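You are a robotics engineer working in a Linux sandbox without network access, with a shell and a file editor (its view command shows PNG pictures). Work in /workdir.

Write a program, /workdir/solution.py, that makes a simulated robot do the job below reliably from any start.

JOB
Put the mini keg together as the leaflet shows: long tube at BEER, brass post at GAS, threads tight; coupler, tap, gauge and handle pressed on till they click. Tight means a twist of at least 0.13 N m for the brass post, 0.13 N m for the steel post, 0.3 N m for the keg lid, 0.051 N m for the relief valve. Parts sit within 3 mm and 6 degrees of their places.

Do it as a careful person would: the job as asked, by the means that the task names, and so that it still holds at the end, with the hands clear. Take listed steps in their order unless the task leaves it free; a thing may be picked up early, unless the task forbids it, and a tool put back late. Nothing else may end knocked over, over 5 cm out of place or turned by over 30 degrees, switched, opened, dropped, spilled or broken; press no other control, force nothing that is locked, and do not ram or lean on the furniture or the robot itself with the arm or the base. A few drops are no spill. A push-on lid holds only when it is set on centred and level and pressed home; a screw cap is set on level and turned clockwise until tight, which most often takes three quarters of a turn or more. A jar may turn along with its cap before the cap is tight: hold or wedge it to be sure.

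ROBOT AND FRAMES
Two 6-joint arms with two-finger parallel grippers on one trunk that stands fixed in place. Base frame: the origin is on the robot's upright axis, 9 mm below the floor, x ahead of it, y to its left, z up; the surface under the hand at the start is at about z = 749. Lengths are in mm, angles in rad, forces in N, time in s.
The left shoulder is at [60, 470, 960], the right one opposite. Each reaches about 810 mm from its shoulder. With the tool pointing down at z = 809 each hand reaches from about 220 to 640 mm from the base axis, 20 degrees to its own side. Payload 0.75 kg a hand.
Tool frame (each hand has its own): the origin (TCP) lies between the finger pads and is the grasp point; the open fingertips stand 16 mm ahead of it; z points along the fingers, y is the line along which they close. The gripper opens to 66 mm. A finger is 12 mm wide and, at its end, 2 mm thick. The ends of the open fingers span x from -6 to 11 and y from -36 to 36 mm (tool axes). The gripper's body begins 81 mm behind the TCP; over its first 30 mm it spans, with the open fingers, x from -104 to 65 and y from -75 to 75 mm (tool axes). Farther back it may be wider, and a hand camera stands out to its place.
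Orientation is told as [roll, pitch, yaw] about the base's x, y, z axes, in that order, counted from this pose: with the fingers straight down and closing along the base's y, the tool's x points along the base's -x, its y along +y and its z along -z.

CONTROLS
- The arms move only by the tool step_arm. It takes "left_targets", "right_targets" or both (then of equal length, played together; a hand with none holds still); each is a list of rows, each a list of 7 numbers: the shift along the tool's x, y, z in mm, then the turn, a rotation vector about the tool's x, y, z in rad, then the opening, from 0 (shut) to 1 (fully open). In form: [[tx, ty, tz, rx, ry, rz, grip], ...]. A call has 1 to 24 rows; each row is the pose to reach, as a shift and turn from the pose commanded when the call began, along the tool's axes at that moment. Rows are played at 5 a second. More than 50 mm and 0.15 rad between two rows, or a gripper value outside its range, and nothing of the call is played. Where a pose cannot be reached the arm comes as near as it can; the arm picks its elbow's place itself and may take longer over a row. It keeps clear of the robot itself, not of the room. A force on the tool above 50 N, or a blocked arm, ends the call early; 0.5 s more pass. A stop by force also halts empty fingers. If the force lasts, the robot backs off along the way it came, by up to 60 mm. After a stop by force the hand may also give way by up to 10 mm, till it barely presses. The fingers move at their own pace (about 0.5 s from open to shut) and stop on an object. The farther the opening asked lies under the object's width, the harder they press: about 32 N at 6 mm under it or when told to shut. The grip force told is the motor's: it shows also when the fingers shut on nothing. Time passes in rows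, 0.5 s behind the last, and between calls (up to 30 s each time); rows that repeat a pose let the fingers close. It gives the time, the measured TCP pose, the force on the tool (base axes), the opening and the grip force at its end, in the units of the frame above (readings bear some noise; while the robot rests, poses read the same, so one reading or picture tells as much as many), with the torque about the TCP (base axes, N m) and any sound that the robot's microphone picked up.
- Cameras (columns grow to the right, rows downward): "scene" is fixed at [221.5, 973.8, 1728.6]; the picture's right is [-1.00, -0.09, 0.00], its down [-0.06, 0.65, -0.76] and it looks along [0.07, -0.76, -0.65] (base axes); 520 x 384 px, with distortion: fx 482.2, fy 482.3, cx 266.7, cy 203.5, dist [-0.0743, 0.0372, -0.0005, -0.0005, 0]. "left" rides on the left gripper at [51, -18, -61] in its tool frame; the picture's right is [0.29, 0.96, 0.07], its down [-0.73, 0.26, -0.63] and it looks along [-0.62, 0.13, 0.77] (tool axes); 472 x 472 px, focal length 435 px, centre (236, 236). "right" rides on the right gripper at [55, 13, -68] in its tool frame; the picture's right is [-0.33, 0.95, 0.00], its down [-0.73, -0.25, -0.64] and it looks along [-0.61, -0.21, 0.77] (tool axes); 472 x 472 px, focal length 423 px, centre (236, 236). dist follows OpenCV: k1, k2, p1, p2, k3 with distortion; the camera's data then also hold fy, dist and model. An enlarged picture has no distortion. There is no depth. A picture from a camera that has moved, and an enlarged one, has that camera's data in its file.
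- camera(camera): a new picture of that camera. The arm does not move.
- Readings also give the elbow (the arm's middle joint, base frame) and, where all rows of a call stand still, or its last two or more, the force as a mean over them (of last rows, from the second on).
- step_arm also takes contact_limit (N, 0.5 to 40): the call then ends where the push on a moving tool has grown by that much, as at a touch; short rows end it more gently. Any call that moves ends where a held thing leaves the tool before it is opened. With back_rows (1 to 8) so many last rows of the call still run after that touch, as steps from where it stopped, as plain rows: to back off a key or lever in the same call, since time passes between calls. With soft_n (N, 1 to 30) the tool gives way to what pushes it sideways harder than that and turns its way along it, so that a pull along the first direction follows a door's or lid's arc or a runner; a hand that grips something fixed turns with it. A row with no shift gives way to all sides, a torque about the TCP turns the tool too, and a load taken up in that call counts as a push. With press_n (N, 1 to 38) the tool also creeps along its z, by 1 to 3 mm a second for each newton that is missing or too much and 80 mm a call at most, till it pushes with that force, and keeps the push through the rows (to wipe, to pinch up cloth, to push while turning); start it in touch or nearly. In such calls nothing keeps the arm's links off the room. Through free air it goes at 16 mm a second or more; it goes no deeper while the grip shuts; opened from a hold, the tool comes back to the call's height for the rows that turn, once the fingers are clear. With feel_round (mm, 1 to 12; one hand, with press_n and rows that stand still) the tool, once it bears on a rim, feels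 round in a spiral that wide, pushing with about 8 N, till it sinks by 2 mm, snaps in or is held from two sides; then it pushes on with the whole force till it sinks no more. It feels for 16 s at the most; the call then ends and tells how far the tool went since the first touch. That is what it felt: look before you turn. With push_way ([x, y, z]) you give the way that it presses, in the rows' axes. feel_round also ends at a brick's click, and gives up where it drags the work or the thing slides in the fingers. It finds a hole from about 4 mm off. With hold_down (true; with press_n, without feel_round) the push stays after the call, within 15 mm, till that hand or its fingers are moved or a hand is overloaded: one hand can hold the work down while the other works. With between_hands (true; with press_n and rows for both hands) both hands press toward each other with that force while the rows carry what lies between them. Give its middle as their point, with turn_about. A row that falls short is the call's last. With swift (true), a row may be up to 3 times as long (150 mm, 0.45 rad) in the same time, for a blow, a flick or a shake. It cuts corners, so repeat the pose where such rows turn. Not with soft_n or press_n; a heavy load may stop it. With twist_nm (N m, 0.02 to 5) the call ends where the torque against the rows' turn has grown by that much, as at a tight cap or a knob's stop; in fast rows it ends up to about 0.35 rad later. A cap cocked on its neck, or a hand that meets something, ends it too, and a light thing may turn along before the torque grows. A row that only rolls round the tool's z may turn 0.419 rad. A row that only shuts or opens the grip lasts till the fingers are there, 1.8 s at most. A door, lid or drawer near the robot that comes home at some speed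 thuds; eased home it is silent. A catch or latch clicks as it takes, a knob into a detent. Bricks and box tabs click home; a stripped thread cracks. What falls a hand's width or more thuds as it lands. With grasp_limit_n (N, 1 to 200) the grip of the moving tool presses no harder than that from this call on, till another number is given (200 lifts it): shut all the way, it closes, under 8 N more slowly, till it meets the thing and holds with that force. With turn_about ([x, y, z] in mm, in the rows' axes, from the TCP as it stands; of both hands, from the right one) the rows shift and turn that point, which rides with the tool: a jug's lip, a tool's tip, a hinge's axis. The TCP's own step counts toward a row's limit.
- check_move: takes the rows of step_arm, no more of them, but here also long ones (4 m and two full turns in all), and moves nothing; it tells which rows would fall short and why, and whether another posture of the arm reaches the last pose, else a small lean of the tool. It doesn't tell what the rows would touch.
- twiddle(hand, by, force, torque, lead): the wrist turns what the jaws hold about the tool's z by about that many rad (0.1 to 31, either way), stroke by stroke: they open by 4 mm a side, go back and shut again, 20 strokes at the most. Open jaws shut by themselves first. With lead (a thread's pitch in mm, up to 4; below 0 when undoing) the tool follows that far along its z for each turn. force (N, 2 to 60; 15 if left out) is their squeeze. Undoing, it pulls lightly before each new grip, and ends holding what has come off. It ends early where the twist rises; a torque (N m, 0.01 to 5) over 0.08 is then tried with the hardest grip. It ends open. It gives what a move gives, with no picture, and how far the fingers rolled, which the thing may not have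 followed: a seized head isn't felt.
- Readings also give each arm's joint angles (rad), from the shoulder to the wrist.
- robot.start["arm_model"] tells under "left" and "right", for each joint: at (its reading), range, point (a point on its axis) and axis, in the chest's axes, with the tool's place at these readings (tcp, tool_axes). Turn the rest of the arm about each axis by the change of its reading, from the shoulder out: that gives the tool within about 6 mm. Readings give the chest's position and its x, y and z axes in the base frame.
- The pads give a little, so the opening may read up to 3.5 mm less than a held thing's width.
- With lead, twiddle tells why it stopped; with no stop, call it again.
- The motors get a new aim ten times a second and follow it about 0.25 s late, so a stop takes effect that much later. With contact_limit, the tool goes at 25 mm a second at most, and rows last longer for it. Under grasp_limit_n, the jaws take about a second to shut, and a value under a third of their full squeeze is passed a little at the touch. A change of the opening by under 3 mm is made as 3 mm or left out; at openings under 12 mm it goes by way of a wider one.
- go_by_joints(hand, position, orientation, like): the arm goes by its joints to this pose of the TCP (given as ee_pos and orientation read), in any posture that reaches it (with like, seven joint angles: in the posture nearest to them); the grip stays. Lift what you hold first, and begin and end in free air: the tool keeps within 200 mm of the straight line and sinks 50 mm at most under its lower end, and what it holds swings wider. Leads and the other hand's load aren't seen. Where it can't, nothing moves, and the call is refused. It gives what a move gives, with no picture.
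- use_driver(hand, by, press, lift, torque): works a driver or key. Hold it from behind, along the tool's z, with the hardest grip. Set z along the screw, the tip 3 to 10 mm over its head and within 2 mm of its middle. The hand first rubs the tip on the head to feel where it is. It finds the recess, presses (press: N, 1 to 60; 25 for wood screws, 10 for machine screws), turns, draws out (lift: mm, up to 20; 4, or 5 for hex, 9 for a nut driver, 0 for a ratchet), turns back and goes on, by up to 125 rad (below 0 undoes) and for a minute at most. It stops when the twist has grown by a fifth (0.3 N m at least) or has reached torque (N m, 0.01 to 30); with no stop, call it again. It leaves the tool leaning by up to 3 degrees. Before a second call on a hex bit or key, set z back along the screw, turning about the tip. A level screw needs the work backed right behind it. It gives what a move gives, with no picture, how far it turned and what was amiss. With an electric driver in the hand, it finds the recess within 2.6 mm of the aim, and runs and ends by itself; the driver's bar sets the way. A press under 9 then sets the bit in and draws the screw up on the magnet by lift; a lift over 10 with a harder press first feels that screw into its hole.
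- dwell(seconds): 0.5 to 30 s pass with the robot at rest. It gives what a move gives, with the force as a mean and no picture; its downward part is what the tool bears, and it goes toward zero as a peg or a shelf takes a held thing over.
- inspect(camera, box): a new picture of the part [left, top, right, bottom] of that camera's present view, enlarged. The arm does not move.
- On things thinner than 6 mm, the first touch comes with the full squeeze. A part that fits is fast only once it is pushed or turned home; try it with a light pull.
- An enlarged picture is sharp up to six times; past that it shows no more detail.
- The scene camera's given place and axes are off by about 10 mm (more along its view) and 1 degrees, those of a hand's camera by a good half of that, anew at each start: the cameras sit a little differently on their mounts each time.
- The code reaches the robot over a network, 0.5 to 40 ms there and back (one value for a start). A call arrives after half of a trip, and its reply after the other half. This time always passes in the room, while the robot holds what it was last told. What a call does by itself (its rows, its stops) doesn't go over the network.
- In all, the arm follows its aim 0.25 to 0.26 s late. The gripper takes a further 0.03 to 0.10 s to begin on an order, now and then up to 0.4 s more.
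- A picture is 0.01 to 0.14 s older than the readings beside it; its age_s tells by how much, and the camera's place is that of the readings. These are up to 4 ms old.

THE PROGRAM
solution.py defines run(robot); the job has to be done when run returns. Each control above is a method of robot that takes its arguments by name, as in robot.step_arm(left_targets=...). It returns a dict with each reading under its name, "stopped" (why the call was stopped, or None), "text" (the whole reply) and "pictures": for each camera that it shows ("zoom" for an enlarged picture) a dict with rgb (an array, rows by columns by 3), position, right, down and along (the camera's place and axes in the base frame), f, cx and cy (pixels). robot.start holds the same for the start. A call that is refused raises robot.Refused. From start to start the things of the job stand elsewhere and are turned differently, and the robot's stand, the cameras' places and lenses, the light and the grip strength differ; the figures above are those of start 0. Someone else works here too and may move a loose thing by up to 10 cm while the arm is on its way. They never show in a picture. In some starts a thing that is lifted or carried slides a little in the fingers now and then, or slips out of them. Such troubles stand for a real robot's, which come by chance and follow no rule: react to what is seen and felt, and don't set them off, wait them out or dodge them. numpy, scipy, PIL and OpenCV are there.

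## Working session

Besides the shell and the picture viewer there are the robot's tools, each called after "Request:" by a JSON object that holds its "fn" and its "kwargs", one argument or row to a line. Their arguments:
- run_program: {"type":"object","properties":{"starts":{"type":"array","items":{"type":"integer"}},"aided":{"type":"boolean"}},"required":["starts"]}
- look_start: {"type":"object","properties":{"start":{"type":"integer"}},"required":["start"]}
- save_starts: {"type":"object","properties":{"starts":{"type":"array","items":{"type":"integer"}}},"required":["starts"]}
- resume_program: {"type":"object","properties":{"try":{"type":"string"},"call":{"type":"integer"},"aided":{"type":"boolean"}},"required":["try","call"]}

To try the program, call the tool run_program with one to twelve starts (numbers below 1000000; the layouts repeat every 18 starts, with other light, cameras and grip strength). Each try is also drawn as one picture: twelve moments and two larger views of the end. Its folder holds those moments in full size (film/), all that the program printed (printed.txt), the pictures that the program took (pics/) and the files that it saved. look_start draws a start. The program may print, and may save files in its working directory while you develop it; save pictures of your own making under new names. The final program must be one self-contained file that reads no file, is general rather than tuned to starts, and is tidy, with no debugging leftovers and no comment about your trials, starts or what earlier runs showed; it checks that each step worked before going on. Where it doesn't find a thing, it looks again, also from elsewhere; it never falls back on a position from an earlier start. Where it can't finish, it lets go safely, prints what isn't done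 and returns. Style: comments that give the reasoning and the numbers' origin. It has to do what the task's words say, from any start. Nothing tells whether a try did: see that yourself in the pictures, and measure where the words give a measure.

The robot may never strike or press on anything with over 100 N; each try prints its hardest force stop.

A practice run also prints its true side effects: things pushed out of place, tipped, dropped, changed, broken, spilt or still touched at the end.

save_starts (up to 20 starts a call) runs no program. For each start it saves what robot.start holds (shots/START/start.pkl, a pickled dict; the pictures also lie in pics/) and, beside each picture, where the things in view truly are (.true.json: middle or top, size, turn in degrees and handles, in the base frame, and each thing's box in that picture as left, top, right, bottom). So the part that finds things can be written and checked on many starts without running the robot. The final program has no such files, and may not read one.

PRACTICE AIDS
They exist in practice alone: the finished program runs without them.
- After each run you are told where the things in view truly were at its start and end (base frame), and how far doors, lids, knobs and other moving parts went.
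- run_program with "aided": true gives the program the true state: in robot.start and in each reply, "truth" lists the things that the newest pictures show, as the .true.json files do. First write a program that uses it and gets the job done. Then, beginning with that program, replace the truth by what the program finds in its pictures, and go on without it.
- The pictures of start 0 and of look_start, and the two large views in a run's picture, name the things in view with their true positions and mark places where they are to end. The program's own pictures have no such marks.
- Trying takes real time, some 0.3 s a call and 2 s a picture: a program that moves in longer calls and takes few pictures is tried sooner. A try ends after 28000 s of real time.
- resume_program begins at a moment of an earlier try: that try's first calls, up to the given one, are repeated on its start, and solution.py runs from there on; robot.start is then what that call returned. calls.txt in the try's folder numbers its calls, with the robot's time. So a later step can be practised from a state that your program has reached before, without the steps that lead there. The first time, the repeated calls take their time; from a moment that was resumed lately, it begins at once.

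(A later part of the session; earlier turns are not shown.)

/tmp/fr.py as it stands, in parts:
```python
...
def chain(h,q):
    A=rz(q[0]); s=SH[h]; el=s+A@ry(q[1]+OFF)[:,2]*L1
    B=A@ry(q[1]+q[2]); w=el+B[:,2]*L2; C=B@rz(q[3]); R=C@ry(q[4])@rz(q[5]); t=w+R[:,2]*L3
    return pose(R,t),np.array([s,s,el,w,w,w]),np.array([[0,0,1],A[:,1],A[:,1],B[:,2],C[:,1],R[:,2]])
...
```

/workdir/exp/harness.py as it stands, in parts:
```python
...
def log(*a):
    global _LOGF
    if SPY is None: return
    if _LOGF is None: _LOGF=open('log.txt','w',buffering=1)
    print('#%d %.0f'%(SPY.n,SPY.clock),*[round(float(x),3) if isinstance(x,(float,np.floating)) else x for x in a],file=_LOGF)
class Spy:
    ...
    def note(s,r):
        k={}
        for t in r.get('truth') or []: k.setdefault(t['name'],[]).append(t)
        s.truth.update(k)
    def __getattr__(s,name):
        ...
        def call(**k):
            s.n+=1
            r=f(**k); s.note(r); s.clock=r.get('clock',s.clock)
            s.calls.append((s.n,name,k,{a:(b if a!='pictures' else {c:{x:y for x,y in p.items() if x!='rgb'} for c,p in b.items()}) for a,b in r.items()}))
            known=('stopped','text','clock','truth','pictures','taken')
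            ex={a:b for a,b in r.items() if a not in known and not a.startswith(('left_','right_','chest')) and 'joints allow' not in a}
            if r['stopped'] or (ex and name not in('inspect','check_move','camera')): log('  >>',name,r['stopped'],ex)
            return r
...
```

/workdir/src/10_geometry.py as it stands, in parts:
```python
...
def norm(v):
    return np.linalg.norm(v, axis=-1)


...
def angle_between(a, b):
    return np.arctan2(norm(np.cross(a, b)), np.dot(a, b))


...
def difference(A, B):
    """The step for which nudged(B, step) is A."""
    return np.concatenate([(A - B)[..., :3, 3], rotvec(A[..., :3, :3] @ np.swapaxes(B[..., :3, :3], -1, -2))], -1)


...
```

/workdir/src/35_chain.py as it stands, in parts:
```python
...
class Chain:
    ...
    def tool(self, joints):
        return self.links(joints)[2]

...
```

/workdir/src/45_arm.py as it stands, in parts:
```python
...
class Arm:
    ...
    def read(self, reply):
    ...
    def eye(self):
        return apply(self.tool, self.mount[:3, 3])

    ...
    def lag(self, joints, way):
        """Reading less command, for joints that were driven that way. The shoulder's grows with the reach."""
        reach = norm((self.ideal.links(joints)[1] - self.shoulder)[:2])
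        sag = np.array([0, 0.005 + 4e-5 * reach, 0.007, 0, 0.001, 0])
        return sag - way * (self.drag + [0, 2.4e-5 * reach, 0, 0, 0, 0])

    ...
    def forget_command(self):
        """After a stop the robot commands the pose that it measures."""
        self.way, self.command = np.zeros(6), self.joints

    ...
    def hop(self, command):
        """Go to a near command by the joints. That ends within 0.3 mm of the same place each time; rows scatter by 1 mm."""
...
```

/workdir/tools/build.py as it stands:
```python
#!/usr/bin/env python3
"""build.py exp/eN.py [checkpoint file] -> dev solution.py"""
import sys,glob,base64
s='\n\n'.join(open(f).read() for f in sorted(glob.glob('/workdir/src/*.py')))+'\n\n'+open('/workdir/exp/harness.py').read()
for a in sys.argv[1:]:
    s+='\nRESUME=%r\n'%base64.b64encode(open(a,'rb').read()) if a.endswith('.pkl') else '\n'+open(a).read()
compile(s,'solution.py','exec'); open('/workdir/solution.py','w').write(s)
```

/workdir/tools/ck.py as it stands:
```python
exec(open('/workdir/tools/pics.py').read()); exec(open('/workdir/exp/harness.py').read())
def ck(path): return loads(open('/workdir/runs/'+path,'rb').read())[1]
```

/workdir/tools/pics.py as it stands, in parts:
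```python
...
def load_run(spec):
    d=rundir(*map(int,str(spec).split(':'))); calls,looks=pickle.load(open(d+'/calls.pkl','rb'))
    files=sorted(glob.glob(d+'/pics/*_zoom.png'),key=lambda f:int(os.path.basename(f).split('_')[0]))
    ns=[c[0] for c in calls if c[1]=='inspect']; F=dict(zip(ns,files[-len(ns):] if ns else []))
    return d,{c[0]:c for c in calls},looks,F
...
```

Request:
{"fn": "run_program", "kwargs": {
  "starts": [18,19,20,21,22,23,25,26,27,28,29,30],
  "aided": true
}}

```text
start 18: the program ran to its end; ended at 580 s after 311 calls; force stops 0; side effects: none; picture: runs/038_start18/film.png
truly, at the start (base frame, mm): mini keg middle [440.0, -117.0, 830.0], turned -115.0 degrees; short gas tube middle [617.0, 46.0, 772.0], turned -85.0 degrees; poppet middle [507.0, 101.0, 785.0], turned 74.0 degrees; long dip tube middle [471.0, 200.0, 825.0], turned -150.0 degrees; poppet middle [525.0, 52.0, 785.0], turned 25.0 degrees; lid seal middle [447.0, -370.0, 769.0], turned -97.0 degrees; brass post middle [279.0, 132.0, 760.0], turned -163.0 degrees; gas coupler middle [518.0, -446.0, 761.0], turned 104.0 degrees; steel post middle [264.0, 30.0, 760.0], turned 171.0 degrees; beer tap middle [270.0, -130.0, 759.0], turned 132.0 degrees; keg lid middle [285.0, 212.0, 761.0], turned 82.0 degrees; relief valve middle [448.0, 286.0, 758.0], turned -124.0 degrees; pressure gauge middle [558.0, -328.0, 758.0], turned 26.0 degrees; tap handle middle [383.0, -334.0, 759.0], turned 155.0 degrees; tube rack middle [499.0, 124.0, 764.0], turned -70.0 degrees; drying board middle [438.0, -436.0, 759.0], turned -97.0 degrees
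truly, at the end (base frame, mm): mini keg middle [292.0, -130.0, 830.0], turned -116.0 degrees; short gas tube middle [617.0, 46.0, 772.0], turned -85.0 degrees; poppet middle [507.0, 102.0, 785.0], turned 74.0 degrees; long dip tube middle [424.0, 358.0, 754.0], turned -91.0 degrees; poppet middle [525.0, 52.0, 785.0], turned 25.0 degrees; lid seal middle [447.0, -370.0, 769.0], turned -97.0 degrees; brass post middle [279.0, 132.0, 760.0], turned -163.0 degrees; gas coupler middle [518.0, -446.0, 761.0], turned 104.0 degrees; steel post middle [264.0, 30.0, 760.0], turned 171.0 degrees; beer tap middle [315.0, -439.0, 759.0], turned 16.0 degrees; keg lid middle [285.0, 212.0, 761.0], turned 82.0 degrees; relief valve middle [448.0, 286.0, 758.0], turned -124.0 degrees; pressure gauge middle [558.0, -328.0, 758.0], turned 26.0 degrees; tap handle middle [383.0, -334.0, 759.0], turned 155.0 degrees; drying board middle [438.0, -436.0, 759.0], turned -97.0 degrees
GAVE UP no grasp brings the long tube to its place long tube
calls 311 clock 580.4 cpu 90 wall 658

start 19: the program ran to its end; ended at 693 s after 318 calls; force stops 0; side effects: keg beer tube is still touched; picture: runs/038_start19/film.png
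truly, at the start (base frame, mm): mini keg middle [402.0, -98.0, 826.0], turned -84.0 degrees; short gas tube middle [643.0, 76.0, 764.0], turned 89.0 degrees; poppet middle [585.0, 1.0, 778.0], turned -24.0 degrees; long dip tube middle [574.0, 113.0, 821.0], turned 50.0 degrees; poppet middle [591.0, -55.0, 778.0], turned 49.0 degrees; lid seal middle [477.0, -346.0, 761.0], turned -91.0 degrees; brass post middle [378.0, 120.0, 751.0], turned 166.0 degrees; gas coupler middle [391.0, -595.0, 753.0], turned -70.0 degrees; steel post middle [285.0, 48.0, 751.0], turned -103.0 degrees; beer tap middle [265.0, -338.0, 750.0], turned 39.0 degrees; keg lid middle [420.0, 279.0, 753.0], turned 59.0 degrees; relief valve middle [406.0, 55.0, 750.0], turned 114.0 degrees; pressure gauge middle [549.0, -478.0, 749.0], turned -138.0 degrees; tap handle middle [269.0, -444.0, 750.0], turned -78.0 degrees; tube rack middle [583.0, 26.0, 755.0], turned -84.0 degrees; drying board middle [476.0, -418.0, 750.0], turned -91.0 degrees
truly, at the end (base frame, mm): mini keg middle [319.0, -119.0, 826.0], turned -85.0 degrees; short gas tube middle [643.0, 76.0, 764.0], turned 89.0 degrees; poppet middle [585.0, 1.0, 778.0], turned -24.0 degrees; long dip tube middle [498.0, 108.0, 1465.0], turned -43.0 degrees; poppet middle [591.0, -55.0, 778.0], turned 49.0 degrees; lid seal middle [477.0, -346.0, 761.0], turned -91.0 degrees; brass post middle [378.0, 120.0, 751.0], turned 166.0 degrees; gas coupler middle [391.0, -595.0, 753.0], turned -70.0 degrees; steel post middle [285.0, 48.0, 751.0], turned -103.0 degrees; beer tap middle [265.0, -338.0, 750.0], turned 39.0 degrees; keg lid middle [420.0, 279.0, 753.0], turned 59.0 degrees; relief valve middle [406.0, 55.0, 750.0], turned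 114.0 degrees; pressure gauge middle [549.0, -478.0, 749.0], turned -138.0 degrees; tap handle middle [269.0, -444.0, 750.0], turned -78.0 degrees; drying board middle [476.0, -418.0, 750.0], turned -91.0 degrees
GAVE UP the left arm was refused a move: it found no way there; nothing moved long tube
calls 318 clock 692.7 cpu 136 wall 766

start 20: the program ran to its end; ended at 2116 s after 1438 calls; force stops 0; side effects: none; picture: runs/038_start20/film.png
truly, at the start (base frame, mm): mini keg middle [411.0, -19.0, 812.0], turned -140.0 degrees; short gas tube middle [456.0, 328.0, 758.0], turned -140.0 degrees; poppet middle [445.0, 277.0, 768.0], turned 98.0 degrees; long dip tube middle [467.0, 380.0, 807.0], turned 155.0 degrees; poppet middle [434.0, 225.0, 768.0], turned 94.0 degrees; lid seal middle [506.0, -168.0, 751.0], turned -94.0 degrees; brass post middle [352.0, 130.0, 742.0], turned -147.0 degrees; gas coupler middle [253.0, -196.0, 744.0], turned 154.0 degrees; steel post middle [297.0, 156.0, 742.0], turned -178.0 degrees; beer tap middle [297.0, -330.0, 742.0], turned -24.0 degrees; keg lid middle [208.0, 207.0, 744.0], turned 167.0 degrees; relief valve middle [521.0, -306.0, 750.0], turned -67.0 degrees; pressure gauge middle [270.0, 281.0, 740.0], turned -55.0 degrees; tap handle middle [490.0, -418.0, 741.0], turned -20.0 degrees; tube rack middle [450.0, 300.0, 746.0], turned -102.0 degrees; drying board middle [501.0, -235.0, 741.0], turned -94.0 degrees
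truly, at the end (base frame, mm): mini keg middle [292.0, -24.0, 812.0], turned -110.0 degrees; short gas tube middle [315.0, 35.0, 866.0], turned -133.0 degrees; poppet middle [270.0, -83.0, 896.0], turned 107.0 degrees; long dip tube middle [270.0, -83.0, 817.0], turned -138.0 degrees; poppet middle [315.0, 34.0, 896.0], turned 170.0 degrees; lid seal middle [293.0, -24.0, 878.0], turned -27.0 degrees; gas coupler middle [308.0, 38.0, 919.0], turned -111.0 degrees; beer tap middle [255.0, -77.0, 919.0], turned -112.0 degrees; keg lid middle [292.0, -24.0, 892.0], turned 132.0 degrees; relief valve middle [292.0, -24.0, 910.0], turned 147.0 degrees; pressure gauge middle [315.0, 35.0, 963.0], turned -41.0 degrees; tap handle middle [490.0, -418.0, 741.0], turned -20.0 degrees; tube rack middle [446.0, 301.0, 746.0], turned -102.0 degrees
GAVE UP the fingers missed the gauge gauge
calls 1438 clock 2116.3 cpu 201 wall 2208

start 21: the program ran to its end; ended at 1026 s after 640 calls; force stops 0; side effects: none; picture: runs/038_start21/film.png
truly, at the start (base frame, mm): mini keg middle [530.0, 7.0, 839.0], turned 52.0 degrees; short gas tube middle [607.0, 233.0, 774.0], turned -171.0 degrees; poppet middle [523.0, 223.0, 789.0], turned -32.0 degrees; long dip tube middle [530.0, 340.0, 833.0], turned 154.0 degrees; poppet middle [520.0, 164.0, 789.0], turned -31.0 degrees; lid seal middle [497.0, -219.0, 771.0], turned -77.0 degrees; brass post middle [322.0, 40.0, 760.0], turned -82.0 degrees; gas coupler middle [644.0, -375.0, 762.0], turned -92.0 degrees; steel post middle [344.0, 253.0, 760.0], turned -81.0 degrees; beer tap middle [322.0, -139.0, 760.0], turned -29.0 degrees; keg lid middle [539.0, 455.0, 762.0], turned 109.0 degrees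; relief valve middle [394.0, 242.0, 759.0], turned -60.0 degrees; pressure gauge middle [384.0, -234.0, 758.0], turned -19.0 degrees; tap handle middle [446.0, -384.0, 760.0], turned -126.0 degrees; tube rack middle [525.0, 250.0, 765.0], turned -93.0 degrees
truly, at the end (base frame, mm): mini keg middle [355.0, 40.0, 839.0], turned 52.0 degrees; short gas tube middle [312.0, -16.0, 899.0], turned -86.0 degrees; poppet middle [362.0, 238.0, 755.0], turned 166.0 degrees; long dip tube middle [399.0, 96.0, 844.0], turned 136.0 degrees; poppet middle [311.0, -16.0, 932.0], turned -42.0 degrees; lid seal middle [497.0, -219.0, 771.0], turned -77.0 degrees; brass post middle [349.0, -328.0, 766.0], turned -46.0 degrees; gas coupler middle [644.0, -375.0, 762.0], turned -92.0 degrees; steel post middle [344.0, 253.0, 760.0], turned -82.0 degrees; beer tap middle [322.0, -139.0, 760.0], turned -29.0 degrees; keg lid middle [539.0, 455.0, 762.0], turned 109.0 degrees; relief valve middle [413.0, 253.0, 759.0], turned 31.0 degrees; tap handle middle [446.0, -384.0, 760.0], turned -126.0 degrees; drying board middle [514.0, -292.0, 759.0], turned -77.0 degrees; tube rack middle [523.0, 251.0, 765.0], turned -94.0 degrees
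GAVE UP no grasp brings the poppet to its place poppet
calls 640 clock 1026.4 cpu 128 wall 1036

start 22: the program ran to its end; ended at 1516 s after 1152 calls; force stops 0; side effects: none; picture: runs/038_start22/film.png
truly, at the start (base frame, mm): mini keg middle [507.0, 41.0, 814.0], turned -4.0 degrees; short gas tube middle [546.0, 306.0, 754.0], turned -67.0 degrees; poppet middle [493.0, 278.0, 768.0], turned -135.0 degrees; long dip tube middle [463.0, 382.0, 809.0], turned -6.0 degrees; poppet middle [508.0, 226.0, 768.0], turned 69.0 degrees; lid seal middle [486.0, -159.0, 751.0], turned -88.0 degrees; brass post middle [400.0, 331.0, 742.0], turned 146.0 degrees; gas coupler middle [459.0, -401.0, 744.0], turned -2.0 degrees; steel post middle [326.0, 141.0, 742.0], turned -68.0 degrees; beer tap middle [581.0, -227.0, 741.0], turned 83.0 degrees; keg lid middle [289.0, 404.0, 744.0], turned 165.0 degrees; relief valve middle [437.0, 480.0, 741.0], turned 175.0 degrees; pressure gauge middle [565.0, -409.0, 740.0], turned -141.0 degrees; tap handle middle [414.0, -266.0, 741.0], turned -58.0 degrees; tube rack middle [486.0, 302.0, 746.0], turned -74.0 degrees; drying board middle [489.0, -228.0, 741.0], turned -88.0 degrees
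truly, at the end (base frame, mm): mini keg middle [295.0, -51.0, 814.0], turned -19.0 degrees; short gas tube middle [233.0, -31.0, 869.0], turned -109.0 degrees; poppet middle [355.0, -73.0, 900.0], turned 70.0 degrees; long dip tube middle [355.0, -73.0, 819.0], turned -41.0 degrees; poppet middle [233.0, -30.0, 900.0], turned 48.0 degrees; lid seal middle [295.0, -51.0, 881.0], turned -136.0 degrees; brass post middle [233.0, -30.0, 898.0], turned -141.0 degrees; gas coupler middle [335.0, -371.0, 744.0], turned 19.0 degrees; steel post middle [356.0, -73.0, 898.0], turned -172.0 degrees; beer tap middle [581.0, -227.0, 741.0], turned 83.0 degrees; keg lid middle [295.0, -51.0, 896.0], turned 104.0 degrees; relief valve middle [295.0, -51.0, 914.0], turned -6.0 degrees; pressure gauge middle [565.0, -409.0, 740.0], turned -141.0 degrees; tap handle middle [414.0, -266.0, 741.0], turned -58.0 degrees; tube rack middle [486.0, 303.0, 746.0], turned -74.0 degrees; drying board middle [488.0, -229.0, 741.0], turned -88.0 degrees
GAVE UP the right arm was refused a move: it found no way there; nothing moved coupler
calls 1152 clock 1516.2 cpu 131 wall 1843

start 23: the program ran to its end; ended at 1669 s after 1168 calls; force stops 0; side effects: none; picture: runs/038_start23/film.png
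truly, at the start (base frame, mm): mini keg middle [319.0, 143.0, 825.0], turned -105.0 degrees; short gas tube middle [305.0, 414.0, 761.0], turned 95.0 degrees; poppet middle [590.0, 301.0, 776.0], turned -106.0 degrees; long dip tube middle [630.0, 409.0, 819.0], turned 53.0 degrees; poppet middle [570.0, 248.0, 776.0], turned -50.0 degrees; lid seal middle [413.0, -66.0, 758.0], turned -99.0 degrees; brass post middle [459.0, 320.0, 748.0], turned -123.0 degrees; gas coupler middle [258.0, -29.0, 750.0], turned -165.0 degrees; steel post middle [457.0, 424.0, 748.0], turned 66.0 degrees; beer tap middle [337.0, -323.0, 748.0], turned -22.0 degrees; keg lid middle [283.0, 521.0, 750.0], turned 162.0 degrees; relief valve middle [256.0, 336.0, 747.0], turned -4.0 degrees; pressure gauge middle [338.0, -110.0, 746.0], turned 74.0 degrees; tap handle middle [485.0, -157.0, 748.0], turned -169.0 degrees; drying board middle [401.0, -139.0, 747.0], turned -99.0 degrees
truly, at the end (base frame, mm): mini keg middle [317.0, 140.0, 825.0], turned -106.0 degrees; short gas tube middle [337.0, 206.0, 884.0], turned 132.0 degrees; poppet middle [336.0, 206.0, 916.0], turned 163.0 degrees; long dip tube middle [298.0, 74.0, 830.0], turned 114.0 degrees; poppet middle [298.0, 74.0, 916.0], turned -111.0 degrees; lid seal middle [317.0, 139.0, 896.0], turned 5.0 degrees; brass post middle [337.0, 206.0, 914.0], turned 85.0 degrees; gas coupler middle [258.0, -29.0, 750.0], turned -165.0 degrees; steel post middle [298.0, 73.0, 914.0], turned -169.0 degrees; beer tap middle [337.0, -323.0, 748.0], turned -22.0 degrees; keg lid middle [317.0, 140.0, 912.0], turned 171.0 degrees; relief valve middle [317.0, 140.0, 932.0], turned -69.0 degrees; tap handle middle [485.0, -157.0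, 748.0], turned -169.0 degrees
GAVE UP the right arm was stopped: the arm did not follow valve
calls 1168 clock 1668.7 cpu 221 wall 1997

start 25: the program ran to its end; ended at 1987 s after 1412 calls; force stops 0; side effects: none; picture: runs/038_start25/film.png
truly, at the start (base frame, mm): mini keg middle [319.0, 37.0, 825.0], turned -175.0 degrees; short gas tube middle [326.0, 323.0, 760.0], turned 88.0 degrees; poppet middle [557.0, 260.0, 775.0], turned 30.0 degrees; long dip tube middle [535.0, 376.0, 819.0], turned -54.0 degrees; poppet middle [568.0, 203.0, 775.0], turned -33.0 degrees; lid seal middle [486.0, -172.0, 757.0], turned -75.0 degrees; brass post middle [372.0, 235.0, 753.0], turned -105.0 degrees; gas coupler middle [567.0, 59.0, 749.0], turned 173.0 degrees; steel post middle [432.0, 257.0, 747.0], turned -74.0 degrees; beer tap middle [317.0, -357.0, 746.0], turned 78.0 degrees; keg lid middle [316.0, 408.0, 748.0], turned -104.0 degrees; relief valve middle [324.0, 239.0, 745.0], turned -104.0 degrees; pressure gauge middle [415.0, -196.0, 745.0], turned -71.0 degrees; tap handle middle [420.0, -135.0, 746.0], turned -7.0 degrees; tube rack middle [552.0, 287.0, 751.0], turned -79.0 degrees; drying board middle [505.0, -244.0, 746.0], turned -75.0 degrees
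truly, at the end (base frame, mm): mini keg middle [318.0, 48.0, 825.0], turned -176.0 degrees; short gas tube middle [389.0, 53.0, 885.0], turned 98.0 degrees; poppet middle [389.0, 53.0, 918.0], turned -8.0 degrees; poppet middle [248.0, 43.0, 918.0], turned -87.0 degrees; brass post middle [389.0, 53.0, 916.0], turned -46.0 degrees; gas coupler middle [388.0, 60.0, 944.0], turned -176.0 degrees; steel post middle [248.0, 44.0, 916.0], turned -151.0 degrees; beer tap middle [247.0, 62.0, 944.0], turned -176.0 degrees; keg lid middle [318.0, 48.0, 914.0], turned -178.0 degrees; relief valve middle [318.0, 48.0, 934.0], turned 169.0 degrees; pressure gauge middle [372.0, -352.0, 745.0], turned -150.0 degrees; tube rack middle [551.0, 286.0, 751.0], turned -79.0 degrees; drying board middle [505.0, -244.0, 746.0], turned -75.0 degrees
GAVE UP the right arm was refused a move: it found no way there; nothing moved gauge
calls 1412 clock 1987.1 cpu 185 wall 2181

start 26: the program ran to its end; ended at 1048 s after 697 calls; force stops 0; side effects: none; picture: runs/038_start26/film.png
truly, at the start (base frame, mm): mini keg middle [425.0, -139.0, 815.0], turned 12.0 degrees; short gas tube middle [660.0, 63.0, 756.0], turned -74.0 degrees; poppet middle [480.0, 142.0, 770.0], turned -61.0 degrees; long dip tube middle [562.0, 210.0, 810.0], turned -108.0 degrees; poppet middle [439.0, 107.0, 770.0], turned -113.0 degrees; lid seal middle [411.0, -343.0, 753.0], turned -105.0 degrees; brass post middle [297.0, -19.0, 744.0], turned 100.0 degrees; gas coupler middle [488.0, -357.0, 746.0], turned -112.0 degrees; steel post middle [389.0, 76.0, 744.0], turned -150.0 degrees; beer tap middle [463.0, -497.0, 743.0], turned -22.0 degrees; relief valve middle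 [292.0, 93.0, 743.0], turned 34.0 degrees; pressure gauge middle [246.0, -586.0, 742.0], turned 53.0 degrees; tap handle middle [409.0, -556.0, 743.0], turned -43.0 degrees; drying board middle [393.0, -408.0, 743.0], turned -105.0 degrees; tube rack middle [499.0, 157.0, 748.0], turned -140.0 degrees; mini keg leaflet middle [654.0, -538.0, 874.0], turned -100.0 degrees
truly, at the end (base frame, mm): mini keg middle [284.0, -76.0, 815.0], turned -3.0 degrees; short gas tube middle [220.0, -73.0, 870.0], turned -80.0 degrees; poppet middle [220.0, -74.0, 900.0], turned -93.0 degrees; poppet middle [293.0, -114.0, 884.0], turned 131.0 degrees; lid seal middle [411.0, -343.0, 753.0], turned -105.0 degrees; brass post middle [344.0, 172.0, 744.0], turned 0.0 degrees; gas coupler middle [488.0, -357.0, 746.0], turned -112.0 degrees; steel post middle [389.0, 76.0, 744.0], turned -150.0 degrees; beer tap middle [463.0, -497.0, 743.0], turned -22.0 degrees; keg lid middle [410.0, 276.0, 745.0], turned -97.0 degrees; relief valve middle [292.0, 93.0, 743.0], turned 34.0 degrees; pressure gauge middle [246.0, -586.0, 742.0], turned 53.0 degrees; tap handle middle [409.0, -556.0, 743.0], turned -43.0 degrees; drying board middle [393.0, -408.0, 743.0], turned -105.0 degrees; mini keg leaflet middle [654.0, -538.0, 874.0], turned -100.0 degrees
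GAVE UP no grasp brings the poppet to its place poppet
calls 697 clock 1048.3 cpu 124 wall 1023

start 27: the program ran to its end; ended at 775 s after 589 calls; force stops 0; side effects: none; picture: runs/038_start27/film.png
truly, at the start (base frame, mm): mini keg middle [515.0, -3.0, 830.0], turned -101.0 degrees; short gas tube middle [732.0, 255.0, 769.0], turned 118.0 degrees; poppet middle [516.0, 197.0, 783.0], turned -76.0 degrees; long dip tube middle [538.0, 304.0, 825.0], turned -127.0 degrees; poppet middle [505.0, 144.0, 783.0], turned 30.0 degrees; lid seal middle [522.0, -236.0, 766.0], turned -75.0 degrees; brass post middle [427.0, 120.0, 757.0], turned -178.0 degrees; gas coupler middle [359.0, 112.0, 759.0], turned -18.0 degrees; steel post middle [379.0, 181.0, 757.0], turned -120.0 degrees; beer tap middle [384.0, -251.0, 756.0], turned 18.0 degrees; keg lid middle [411.0, 425.0, 759.0], turned 110.0 degrees; relief valve middle [294.0, 35.0, 756.0], turned -143.0 degrees; pressure gauge middle [290.0, -74.0, 755.0], turned -125.0 degrees; tap handle middle [367.0, -328.0, 756.0], turned -101.0 degrees; tube rack middle [521.0, 222.0, 761.0], turned -102.0 degrees; drying board middle [540.0, -303.0, 756.0], turned -75.0 degrees
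truly, at the end (base frame, mm): mini keg middle [333.0, -74.0, 830.0], turned -56.0 degrees; short gas tube middle [732.0, 255.0, 769.0], turned 118.0 degrees; poppet middle [516.0, 197.0, 783.0], turned -75.0 degrees; long dip tube middle [400.0, 296.0, 751.0], turned -33.0 degrees; poppet middle [505.0, 144.0, 783.0], turned 31.0 degrees; lid seal middle [522.0, -236.0, 766.0], turned -75.0 degrees; brass post middle [427.0, 120.0, 757.0], turned -178.0 degrees; gas coupler middle [359.0, 112.0, 759.0], turned -18.0 degrees; steel post middle [379.0, 181.0, 757.0], turned -120.0 degrees; keg lid middle [411.0, 425.0, 759.0], turned 110.0 degrees; relief valve middle [552.0, 444.0, 755.0], turned -1.0 degrees; pressure gauge middle [468.0, -531.0, 755.0], turned -150.0 degrees; drying board middle [540.0, -303.0, 756.0], turned -75.0 degrees; tube rack middle [520.0, 222.0, 761.0], turned -101.0 degrees
GAVE UP no grasp brings the long tube to its place long tube
calls 589 clock 774.5 cpu 99 wall 849

start 28: the program ran to its end; ended at 813 s after 415 calls; force stops 0; side effects: none; picture: runs/038_start28/film.png
truly, at the start (base frame, mm): mini keg middle [551.0, 38.0, 819.0], turned -84.0 degrees; short gas tube middle [654.0, 258.0, 756.0], turned 96.0 degrees; poppet middle [475.0, 321.0, 771.0], turned -2.0 degrees; long dip tube middle [434.0, 428.0, 814.0], turned 130.0 degrees; poppet middle [495.0, 268.0, 771.0], turned 150.0 degrees; lid seal middle [561.0, -157.0, 753.0], turned -79.0 degrees; brass post middle [294.0, 98.0, 744.0], turned 99.0 degrees; gas coupler middle [343.0, -303.0, 745.0], turned 148.0 degrees; steel post middle [409.0, 164.0, 744.0], turned 109.0 degrees; beer tap middle [491.0, -304.0, 743.0], turned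 -76.0 degrees; keg lid middle [331.0, 321.0, 745.0], turned 20.0 degrees; relief valve middle [355.0, 242.0, 742.0], turned 115.0 degrees; pressure gauge middle [355.0, -193.0, 741.0], turned 164.0 degrees; tap handle middle [398.0, -85.0, 743.0], turned -59.0 degrees; tube rack middle [465.0, 345.0, 748.0], turned -69.0 degrees; drying board middle [576.0, -229.0, 742.0], turned -79.0 degrees
truly, at the end (base frame, mm): mini keg middle [323.0, -6.0, 819.0], turned -83.0 degrees; short gas tube middle [654.0, 258.0, 756.0], turned 96.0 degrees; long dip tube middle [291.0, 191.0, 737.0], turned -7.0 degrees; poppet middle [495.0, 268.0, 771.0], turned 150.0 degrees; lid seal middle [561.0, -157.0, 753.0], turned -79.0 degrees; brass post middle [304.0, 501.0, 749.0], turned 14.0 degrees; gas coupler middle [343.0, -303.0, 745.0], turned 148.0 degrees; steel post middle [409.0, 164.0, 744.0], turned 109.0 degrees; beer tap middle [491.0, -304.0, 743.0], turned -76.0 degrees; keg lid middle [331.0, 321.0, 745.0], turned 20.0 degrees; relief valve middle [355.0, 242.0, 742.0], turned 115.0 degrees; pressure gauge middle [355.0, -193.0, 741.0], turned 164.0 degrees; tap handle middle [428.0, -424.0, 743.0], turned 140.0 degrees; tube rack middle [465.0, 345.0, 748.0], turned -69.0 degrees
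GAVE UP no grasp brings the long tube to its place long tube
calls 415 clock 812.7 cpu 135 wall 858

start 29: the program ran to its end; ended at 1919 s after 1285 calls; force stops 0; side effects: none; picture: runs/038_start29/film.png
truly, at the start (base frame, mm): mini keg middle [480.0, -27.0, 813.0], turned -145.0 degrees; short gas tube middle [420.0, 235.0, 754.0], turned -51.0 degrees; poppet middle [648.0, 229.0, 767.0], turned -158.0 degrees; long dip tube middle [674.0, 333.0, 808.0], turned -27.0 degrees; poppet middle [635.0, 176.0, 767.0], turned 71.0 degrees; lid seal middle [569.0, -192.0, 751.0], turned -93.0 degrees; brass post middle [424.0, 183.0, 742.0], turned 9.0 degrees; gas coupler middle [433.0, -195.0, 743.0], turned -6.0 degrees; steel post middle [530.0, 343.0, 747.0], turned 139.0 degrees; beer tap middle [330.0, -250.0, 741.0], turned -30.0 degrees; keg lid middle [545.0, 205.0, 743.0], turned -72.0 degrees; relief valve middle [520.0, 453.0, 740.0], turned 55.0 degrees; pressure gauge middle [484.0, -280.0, 740.0], turned -101.0 degrees; tap handle middle [381.0, -338.0, 741.0], turned -144.0 degrees; tube rack middle [654.0, 252.0, 745.0], turned -104.0 degrees; drying board middle [565.0, -260.0, 741.0], turned -93.0 degrees
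truly, at the end (base frame, mm): mini keg middle [376.0, -31.0, 813.0], turned -93.0 degrees; short gas tube middle [380.0, 33.0, 868.0], turned -68.0 degrees; poppet middle [372.0, -95.0, 898.0], turned 160.0 degrees; long dip tube middle [372.0, -95.0, 818.0], turned 4.0 degrees; poppet middle [380.0, 33.0, 898.0], turned 45.0 degrees; lid seal middle [374.0, -29.0, 891.0], turned -64.0 degrees; brass post middle [379.0, 33.0, 896.0], turned 141.0 degrees; gas coupler middle [433.0, -195.0, 743.0], turned -6.0 degrees; steel post middle [372.0, -95.0, 896.0], turned 157.0 degrees; beer tap middle [330.0, -250.0, 741.0], turned -30.0 degrees; keg lid middle [571.0, 295.0, 743.0], turned -72.0 degrees; relief valve middle [520.0, 453.0, 740.0], turned 55.0 degrees; pressure gauge middle [484.0, -280.0, 740.0], turned -101.0 degrees; tap handle middle [381.0, -338.0, 741.0], turned -144.0 degrees
GAVE UP no grasp brings the seal to its place seal
calls 1285 clock 1918.7 cpu 232 wall 1802

start 30: the program ran to its end; ended at 640 s after 395 calls; force stops 0; side effects: keg poppet1 is still touched; picture: runs/038_start30/film.png
truly, at the start (base frame, mm): mini keg middle [384.0, -101.0, 819.0], turned 55.0 degrees; short gas tube middle [558.0, 210.0, 759.0], turned -65.0 degrees; poppet middle [461.0, 186.0, 773.0], turned 15.0 degrees; long dip tube middle [443.0, 293.0, 814.0], turned -152.0 degrees; poppet middle [470.0, 132.0, 773.0], turned -146.0 degrees; lid seal middle [501.0, -262.0, 756.0], turned -89.0 degrees; brass post middle [440.0, 415.0, 747.0], turned -178.0 degrees; gas coupler middle [614.0, 5.0, 749.0], turned 3.0 degrees; steel post middle [303.0, 91.0, 747.0], turned -178.0 degrees; beer tap middle [418.0, -463.0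, 746.0], turned -27.0 degrees; keg lid middle [316.0, 194.0, 749.0], turned -114.0 degrees; relief valve middle [357.0, 100.0, 746.0], turned 27.0 degrees; pressure gauge middle [577.0, -267.0, 745.0], turned 41.0 degrees; tap handle middle [449.0, -363.0, 746.0], turned -167.0 degrees; tube rack middle [457.0, 210.0, 751.0], turned -80.0 degrees
truly, at the end (base frame, mm): mini keg middle [295.0, -102.0, 819.0], turned 54.0 degrees; short gas tube middle [257.0, -155.0, 875.0], turned -15.0 degrees; poppet middle [257.0, -155.0, 906.0], turned -65.0 degrees; long dip tube middle [332.0, -50.0, 824.0], turned -175.0 degrees; poppet middle [519.0, -21.0, 998.0], turned 151.0 degrees; lid seal middle [501.0, -262.0, 756.0], turned -89.0 degrees; brass post middle [440.0, 415.0, 747.0], turned -178.0 degrees; gas coupler middle [614.0, 5.0, 749.0], turned 3.0 degrees; steel post middle [303.0, 91.0, 747.0], turned -178.0 degrees; beer tap middle [418.0, -463.0, 746.0], turned -27.0 degrees; keg lid middle [316.0, 194.0, 749.0], turned -114.0 degrees; relief valve middle [357.0, 100.0, 746.0], turned 27.0 degrees; pressure gauge middle [577.0, -267.0, 745.0], turned 41.0 degrees; tap handle middle [449.0, -363.0, 746.0], turned -167.0 degrees; tube rack middle [456.0, 210.0, 751.0], turned -80.0 degrees; drying board middle [502.0, -332.0, 746.0], turned -89.0 degrees
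GAVE UP the left arm was refused a move: it found no way there; nothing moved poppet
calls 395 clock 634.9 cpu 96 wall 713
```

```bash
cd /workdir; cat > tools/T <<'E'
#!/bin/bash
# T RUN: troubles
for d in /workdir/runs/$1_start*; do echo "== ${d##*start}"; grep -h "TROUBLE\|=====\|>> " $d/log.txt | grep -v "twist\|snap" | sed -E 's/^(#[0-9]+) [0-9]+/\1/; s/TROUBLE the /!/; s/===== //; s/  */ /g; s/arm was refused a move: it found no way there; nothing moved/REFUSED/' | cut -c1-110 | uniq | tr '\n' '|'; echo; done
E
chmod +x tools/T; tools/T 038
```

```text
== 18
#248 long tube|#266 !left REFUSED |#273 !left REFUSED |#280 !left REFUSED |#302 TROUBLE no grasp brings the long tube to its place |#310 TROUBLE no grasp brings the long tube to its place |
== 19
#288 long tube|#305 !right arm has no free way |#308 !left REFUSED |#310 !left REFUSED |#312 !left REFUSED |#314 !left REFUSED |
== 20
#211 long tube|#287 short tube|#346 poppet|#399 poppet|#452 brass post|#534 >> step_arm stopped in row 21 (left hand): the torque grew by the amount asked; the commanded pose is now|#555 steel post|#682 >> step_arm stopped in row 3 (right hand): the torque grew by the amount asked; the commanded pose is now|#704 seal|#760 lid|#862 >> step_arm stopped in row 13 (right hand): the torque grew by the amount asked; the commanded pose is no|#883 valve|#977 >> step_arm stopped in row 20 (right hand): the torque grew by the amount asked; the commanded pose is no|#1002 coupler|#1102 tap|#1118 !right REFUSED |#1190 gauge|#1250 >> go_by_joints stopped (left hand): the held thing left the tool; the commanded pose is now the measure|#1250 !left arm was stopped: stopped (left hand): the held thing left the tool; the commanded pose is now the |#1261 !gauge does not sit on its seat |#1267 !gauge is no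 longer where it was |#1411 !gauge is not found |#1435 >> step_arm stopped in row 1 (left hand): the held thing left the tool; the commanded pose is now the me|#1435 !fingers missed the gauge |
== 21
#253 long tube|#308 short tube|#369 poppet|#419 poppet|#481 >> step_arm None {'heard': 'thud'}|#488 !poppet does not sit on its seat |#618 TROUBLE no grasp brings the poppet to its place |#625 TROUBLE no grasp brings the poppet to its place |#632 TROUBLE no grasp brings the poppet to its place |#639 TROUBLE no grasp brings the poppet to its place |
== 22
#218 long tube|#369 short tube|#421 poppet|#476 poppet|#524 brass post|#635 >> step_arm stopped in row 18 (right hand): the torque grew by the amount asked; the commanded pose is no|#657 steel post|#747 >> step_arm stopped in row 18 (right hand): the torque grew by the amount asked; the commanded pose is no|#787 seal|#842 lid|#941 >> step_arm stopped in row 21 (right hand): the torque grew by the amount asked; the commanded pose is no|#963 >> step_arm None {'right hand out of reach, approached as far as the arm can': "row 1 (row 1: the arm can|#972 valve|#1081 >> step_arm stopped in row 13 (right hand): the torque grew by the amount asked; the commanded pose is n|#1108 coupler|#1128 !right REFUSED |#1130 !right REFUSED |#1132 !right REFUSED |#1134 !right REFUSED |#1136 !right REFUSED |
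== 23
#198 long tube|#275 short tube|#336 poppet|#388 poppet|#449 brass post|#552 >> step_arm stopped in row 8 (left hand): the torque grew by the amount asked; the commanded pose is now |#570 steel post|#671 >> step_arm stopped in row 8 (left hand): the torque grew by the amount asked; the commanded pose is now |#690 seal|#792 !seal does not go on |#839 >> step_arm stopped in row 3 (left hand): the held thing left the tool; the commanded pose is now the mea|#839 !left arm was stopped: stopped in row 3 (left hand): the held thing left the tool; the commanded pose is |#850 lid|#940 >> step_arm stopped in row 7 (left hand): the torque grew by the amount asked; the commanded pose is now |#952 >> step_arm None {'left hand out of reach, approached as far as the arm can': "row 1 (row 1: the arm can'|#961 valve|#1078 >> step_arm stopped in row 3 (left hand): the torque grew by the amount asked; the commanded pose is now|#1096 >> step_arm None {'right hand out of reach, approached as far as the arm can': "row 17 (row 17: the arm |#1096 !right arm was stopped: the arm did not follow |#1105 >> step_arm None {'right hand out of reach, approached as far as the arm can': "row 17 (row 17: the arm |#1105 !right arm was stopped: the arm did not follow |#1114 >> step_arm None {'right hand out of reach, approached as far as the arm can': "row 17 (row 17: the arm |#1114 !right arm was stopped: the arm did not follow |#1123 >> step_arm None {'right hand out of reach, approached as far as the arm can': "row 17 (row 17: the arm |#1123 !right arm was stopped: the arm did not follow |#1146 >> step_arm stopped in row 2 (left hand): the torque grew by the amount asked; the commanded pose is now|#1164 >> step_arm None {'right hand out of reach, approached as far as the arm can': "row 17 (row 17: the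 arm |#1164 !right arm was stopped: the arm did not follow |
== 25
#199 long tube|#327 short tube|#379 poppet|#431 poppet|#482 brass post|#595 !fingers missed the brass post |#617 >> step_arm stopped in row 4 (left hand): the torque grew by the amount asked; the commanded pose is now |#633 steel post|#656 !left REFUSED |#746 >> step_arm stopped in row 5 (left hand): the torque grew by the amount asked; the commanded pose is now |#764 seal|#818 lid|#899 >> step_arm stopped in row 21 (left hand): the torque grew by the amount asked; the commanded pose is now|#915 valve|#949 !valve is no longer where it was |#1118 >> step_arm stopped in row 20 (left hand): the torque grew by the amount asked; the commanded pose is no|#1140 coupler|#1260 tap|#1348 gauge|#1353 TROUBLE no grasp brings the gauge to its place |#1361 TROUBLE no grasp brings the gauge to its place |#1369 TROUBLE no grasp brings the gauge to its place |#1392 !right REFUSED |#1395 !right REFUSED |
== 26
#252 long tube|#342 short tube|#397 !keg is no longer where it was |#443 poppet|#494 poppet|#547 !poppet does not sit on its seat |#678 TROUBLE no grasp brings the poppet to its place |#684 TROUBLE no grasp brings the poppet to its place |#690 TROUBLE no grasp brings the poppet to its place |#696 TROUBLE no grasp brings the poppet to its place |
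== 27
#276 long tube|#294 !left REFUSED |#419 !long tube does not go on |#558 !long tube does not go on |#580 TROUBLE no grasp brings the long tube to its place |#588 TROUBLE no grasp brings the long tube to its place |
== 28
#352 long tube|#368 !left REFUSED |#375 !left REFUSED |#382 !left REFUSED |#400 >> step_arm None {'heard': 'thud'}|#406 !long tube is no longer where it was |#414 TROUBLE no grasp brings the long tube to its place |
== 29
#216 long tube|#336 !long tube does not sit on its seat |#341 TROUBLE no grasp brings the long tube to its place |#455 !long tube is not found |#471 short tube|#520 poppet|#578 poppet|#625 brass post|#643 >> step_arm stopped in row 5 (left hand): the held thing left the tool; the commanded pose is now the mea|#643 !left arm was stopped: stopped in row 5 (left hand): the held thing left the tool; the commanded pose is |#803 >> step_arm stopped in row 21 (left hand): the torque grew by the amount asked; the commanded pose is now|#817 steel post|#908 >> step_arm stopped in row 21 (right hand): the torque grew by the amount asked; the commanded pose is no|#923 !left arm has no free way |#951 >> step_arm stopped in row 3 (right hand): the torque grew by the amount asked; the commanded pose is now|#975 seal|#1086 !seal hangs on the neck's rim |#1089 TROUBLE no grasp brings the seal to its place |#1221 !seal is not found |#1281 !seal hangs on the neck's rim |#1284 TROUBLE no grasp brings the seal to its place |
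== 30
#209 long tube|#264 short tube|#314 poppet|#362 poppet|#382 !left REFUSED |#386 !left REFUSED |#388 !left REFUSED |#390 !left REFUSED |#392 !left REFUSED |
```

```bash
cd /workdir && cat > /tmp/t.py <<'E'
exec(open('/workdir/tools/ck2.py').read())
np.set_printoptions(precision=2)
for s in (18,19,20,22,25,27,28,30):
    room=ck('038_start%d/ck_cal.pkl'%s); d,C,looks,F=load_run('38:%d'%s)
    ns=[int(l.split()[0][1:]) for l in open(d+'/log.txt') if 'refused a move' in l]
    for n in ns[:2]:
        k=max(k for k in C if k<n and 'left_ee_pos' in C[k][3])
        for a in room.arms: a.read(C[k][3])
        print(s,n,C[k][1],*[(a.joints,a.tool[:3,3].round()) for a in room.arms])
E
python3 /tmp/t.py | sed 's/array//g; s/  */ /g'; grep -n "^26[4-7] " runs/038_start18/calls.txt; tools/L 038 18 248 285
```

```text
18 266 step_arm (([-0.76, 0.55, 1.24, -1.48, 0.37, -1.14]), ([ 511., -42., 1081.])) (([ 0.14, -0.56, 2. , 0.01, 1.3 , -0. ]), ([ 324., -433., 1100.]))
18 273 step_arm (([-0.74, 0.02, 1.48, -1.03, 0.3 , -0.46]), ([ 442., 65., 1264.])) (([ 0.14, -0.54, 1.99, 0. , 1.3 , -0.01]), ([ 325., -434., 1098.]))
19 308 step_arm (([-0.91, 0.37, 1.02, -1.99, -0.27, -0.31]), ([ 489., -27., 1288.])) (([ 0.15, -0.56, 2. , 0. , 1.3 , -0. ]), ([ 314., -435., 1096.]))
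19 310 step_arm (([-0.91, 0.37, 1.03, -1.99, -0.26, -0.31]), ([ 490., -27., 1288.])) (([ 0.15, -0.56, 2. , 0. , 1.3 , -0. ]), ([ 314., -435., 1096.]))
20 1118 step_arm (([-0.15, -0.56, 2. , 0. , 1.31, -0. ]), ([ 324., 429., 1103.])) (([0.6 , 0.11, 2.32, 0.06, 0.32, 1.58]), ([ 361., -263., 841.]))
22 1128 step_arm (([-0.14, -0.54, 2. , -0.01, 1.3 , 0.01]), ([ 327., 432., 1098.])) (([ 0.19, 0.43, 1.56, -1.34, -0.32, 0.72]), ([ 672., -297., 1021.]))
22 1130 step_arm (([-0.14, -0.54, 2. , -0.01, 1.3 , 0.01]), ([ 327., 432., 1098.])) (([ 0.19, 0.43, 1.56, -1.34, -0.32, 0.72]), ([ 672., -297., 1021.]))
25 656 step_arm (([-0.97, 0.25, 1.58, -0.46, 0.31, -2.4 ]), ([ 374., -29., 1058.])) (([ 0.17, -0.54, 1.98, -0.01, 1.31, 0.02]), ([ 330., -424., 1103.]))
25 1392 step_arm (([-0.14, -0.54, 1.99, -0.01, 1.3 , 0.01]), ([ 326., 433., 1100.])) (([ 0.84, 0.32, 2.07, 0.75, -0.26, -0.04]), ([ 433., -113., 895.]))
27 294 step_arm (([-0.75, 0.54, 1.29, 1.56, 0.31, -2.08]), ([ 593., 40., 1062.])) (([ 0.16, -0.55, 2. , -0. , 1.3 , 0.01]), ([ 329., -424., 1102.]))
28 368 step_arm (([-0.42, 0.3 , 1.56, -1.42, 0.28, -1.05]), ([ 604., 176., 1084.])) (([ 0.14, -0.55, 1.99, 0. , 1.3 , -0.01]), ([ 328., -433., 1102.]))
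28 375 step_arm (([-0.65, -0.12, 1.63, -0.92, 0.31, -0.53]), ([ 446., 127., 1259.])) (([ 0.14, -0.55, 2. , 0. , 1.3 , -0.01]), ([ 327., -433., 1102.]))
30 382 step_arm (([-0.93, 0.58, 1.44, -1.66, -0.33, -1.92]), ([497., -25., 966.])) (([ 0.15, -0.55, 2. , -0. , 1.3 , 0.01]), ([ 325., -431., 1101.]))
30 386 go_by_joints (([-0.87, 0.5 , 1.47, -1.53, -0.21, -1.78]), ([ 507., -12., 1004.])) (([ 0.15, -0.55, 2. , -0. , 1.3 , 0.01]), ([ 325., -431., 1101.]))
264:264 495.0 s step_arm
265:265 497.5 s step_arm
266:266 498.5 s step_arm
267:267 503.2 s step_arm
#248 CHECKPOINT keg 248
#248 ===== long tube
#248 stand [290. -130. 893.43] 0.0 1.31 1.34 []
#253 examine long tube 0.68 [0.56 0.69 0.97] [2.78 -0.63 -0.50] [0.02 -0.00 1.]
#253 plan long tube left 2.02 True tilt 1.04 7.61 [261.35 -189.14 794.03] 1.0
#255 relook 0.85 61.11 [-2.27 0.88 0.07 0.00 0.01 0.00]
#257 aim [1.23 0.50 0.57]
#259 aim [-0.96 0.50 -0.19]
#261 aim [0.44 -0.54 0.39]
#262 in [0.17 -0.09 0.45]
#263 squeeze long tube 6.1 7.61 [-0.18 -0.80 -0.60]
#266 TROUBLE the left arm was refused a move: it found no way there; nothing moved 
#270 keg 0.86 352.77 [-0.03 -0.03 0.]
#270 plan long tube left 1.25 True tilt 1.04 6.1 [261.26 -189.43 794.03] 1.0
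#273 TROUBLE the left arm was refused a move: it found no way there; nothing moved 
#277 keg 0.86 356.90 [-0.00 -0.02 0.]
#277 plan long tube left 1.24 True tilt 1.04 6.1 [261.55 -189.33 794.03] 1.0
#280 TROUBLE the left arm was refused a move: it found no way there; nothing moved 
#284 keg 0.85 356.00 [-0.03 -0.04 -0.]
#284 plan long tube left 8.61 True tilt 1.04 6.1 [478.02 374.76 752.34] 0.50
```

```bash
cd /workdir && cat > /tmp/t.py <<'E'
exec(open('/workdir/tools/ck2.py').read())
np.set_printoptions(precision=2)
tot=0
for s in (18,19,20,21,22,23,25,26,27,28,29,30):
    room=ck('038_start%d/ck_cal.pkl'%s); d,C,looks,F=load_run('38:%d'%s)
    for k in sorted(C):
        if 'left_ee_pos' not in C[k][3]: continue
        if C[k][1]=='go_by_joints':
            a=room.arms[C[k][2]['hand']=='right']; j0=a.joints.copy(); w=a.reply[a.side+'_grasp_force']
            a.read(C[k][3]); j1=a.joints; like=np.delete(C[k][2]['like'],2)*a.signs
            if j0[4]*j1[4]<0 or abs(j1[4])<0.25 or abs(j0[4])<0.22:
                tot+=1
                if w>3 or np.abs(like-j1).max()>0.1: print(s,k,'held' if w>3 else '',j0,like,np.abs(like-j1).max().round(2),norm((a.chain.tool(j0)-a.tool)[:3,3]).round())
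        for a in room.arms: a.read(C[k][3])
print(tot)
E
python3 /tmp/t.py | sed 's/array//g; s/  */ /g'
```

```text
20 227 held [-0.55 0.42 1.56 -1.44 0.3 -1.19] [-0.99 0.36 1.43 -1.71 -0.33 -1.34] 0.05 162.0
20 1126 held [ 0.48 -0.29 2.22 -0.15 0.27 0.05] [ 0.65 -0.12 2.32 -0.21 -0.26 0.04] 0.03 95.0
21 329 held [-0.6 0.67 1.2 -1.51 0.31 -1.39] [-0.92 0.49 1.31 -1.84 -0.29 -1.46] 0.05 112.0
22 992 held [-0.11 0.32 2.28 0. -0.26 -0.43] [-0.42 0.4 1.85 -0.29 0.3 -0.92] 0.01 175.0
23 216 held [-0.23 0.4 1.71 1.28 -0.39 -1.13] [-0.68 0.3 1.65 1.29 0.33 -1.45] 0.04 135.0
25 1398 held [ 0.84 0.14 1.98 1.93 -0.18 -1.25] [ 0.82 -0.08 1.94 1.9 -0.28 -1.28] 0.04 100.0
28 274 held [-0.71 -0.1 2.25 0.82 -0.33 -0.4 ] [-0.36 -0.06 2.14 0.62 0.28 -0.28] 0.01 238.0
29 234 held [-0.46 0.74 1.14 -1.51 0.26 -1.35] [-0.81 0.65 1.08 -1.77 -0.26 -1.33] 0.05 154.0
30 280 held [-0.67 0.65 1.48 1.48 -0.3 -1.22] [-1.16 0.58 1.3 1.28 0.34 -1.45] 0.05 212.0
30 385 held [-0.9 0.54 1.45 -1.59 -0.27 -1.84] [-0.87 0.45 1.47 -1.53 -0.21 -1.77] 0.05 19.0
161
```

```bash
cd /workdir && python3 - <<'E'
s=open('exp/harness.py').read()
s=s.replace('''            s.n+=1
            r=f(**k); s.note(r)''','''            try: r=f(**k)
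            except s.Refused: log('REFUSED',name,np.round(k.get('like',0),2)); raise
            s.n+=1; s.note(r)''')
open('exp/harness.py','w').write(s)
E
cat > exp/e30.py <<'E'
def main(robot,room):
    for a in room.arms: a.read(robot.start); a.forget_command(); a.opening=0 if a.width<30 else a.width
    a=room.arms[0]; j0=a.joints.copy(); rng=np.random.default_rng(1); T0=a.tool
    def tr(d):
        g=j0+d; T=a.chain.tool(g)
        try: a.hop(g-a.lag(g,0*g)); ok=True
        except Trouble as t: ok=False
        up=T0[2,:3]
        log(ok,np.round(d,2),'dT',difference(T,T0).round(2),'tilt',angle_between(T[2,:3],up),np.abs(a.joints-g).max())
        if ok:
            try: a.hop(j0-a.lag(j0,0*g))
            except Trouble: log('back refused'); return
    e=np.eye(6)
    for x in (-0.1,-0.2,-0.3,-0.5,-0.7,-1.0): tr(e[4]*x)
    for i in range(30):
        d=rng.uniform(-1,1,6)*[.4,.2,.2,.4,0,.4]+[0.1,-.15,0,0,-.7,0]; tr(d)
E
python3 tools/build.py exp/e30.py runs/038_start18/ck_keg.pkl
```

```text
(no output)
```

Request:
{"fn": "resume_program", "kwargs": {
  "try": "038_start18",
  "call": 265
}}

```text
start 18: the program ran to its end; ended at 549 s after 54 calls; force stops 0; side effects: keg beer tube is still touched; picture: runs/039_start18/film.png
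truly, at the start (base frame, mm): mini keg middle [440.0, -117.0, 830.0], turned -115.0 degrees; short gas tube middle [617.0, 46.0, 772.0], turned -85.0 degrees; poppet middle [507.0, 101.0, 785.0], turned 74.0 degrees; long dip tube middle [471.0, 200.0, 825.0], turned -150.0 degrees; poppet middle [525.0, 52.0, 785.0], turned 25.0 degrees; lid seal middle [447.0, -370.0, 769.0], turned -97.0 degrees; brass post middle [279.0, 132.0, 760.0], turned -163.0 degrees; gas coupler middle [518.0, -446.0, 761.0], turned 104.0 degrees; steel post middle [264.0, 30.0, 760.0], turned 171.0 degrees; beer tap middle [270.0, -130.0, 759.0], turned 132.0 degrees; keg lid middle [285.0, 212.0, 761.0], turned 82.0 degrees; relief valve middle [448.0, 286.0, 758.0], turned -124.0 degrees; pressure gauge middle [558.0, -328.0, 758.0], turned 26.0 degrees; tap handle middle [383.0, -334.0, 759.0], turned 155.0 degrees; tube rack middle [499.0, 124.0, 764.0], turned -70.0 degrees; drying board middle [438.0, -436.0, 759.0], turned -97.0 degrees
truly, at the end (base frame, mm): mini keg middle [292.0, -130.0, 830.0], turned -116.0 degrees; short gas tube middle [617.0, 46.0, 772.0], turned -85.0 degrees; poppet middle [507.0, 102.0, 785.0], turned 74.0 degrees; long dip tube middle [543.0, -57.0, 1055.0], turned -117.0 degrees; poppet middle [525.0, 52.0, 785.0], turned 25.0 degrees; lid seal middle [447.0, -370.0, 769.0], turned -97.0 degrees; brass post middle [279.0, 132.0, 760.0], turned -163.0 degrees; gas coupler middle [518.0, -446.0, 761.0], turned 104.0 degrees; steel post middle [264.0, 30.0, 760.0], turned 171.0 degrees; beer tap middle [315.0, -439.0, 759.0], turned 16.0 degrees; keg lid middle [285.0, 212.0, 761.0], turned 82.0 degrees; relief valve middle [448.0, 286.0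, 758.0], turned -124.0 degrees; pressure gauge middle [558.0, -328.0, 758.0], turned 26.0 degrees; tap handle middle [383.0, -334.0, 759.0], turned 155.0 degrees; drying board middle [438.0, -436.0, 759.0], turned -97.0 degrees; tube rack middle [498.0, 124.0, 764.0], turned -70.0 degrees
calls 284 clock 549.1 cpu 0 wall 44
```

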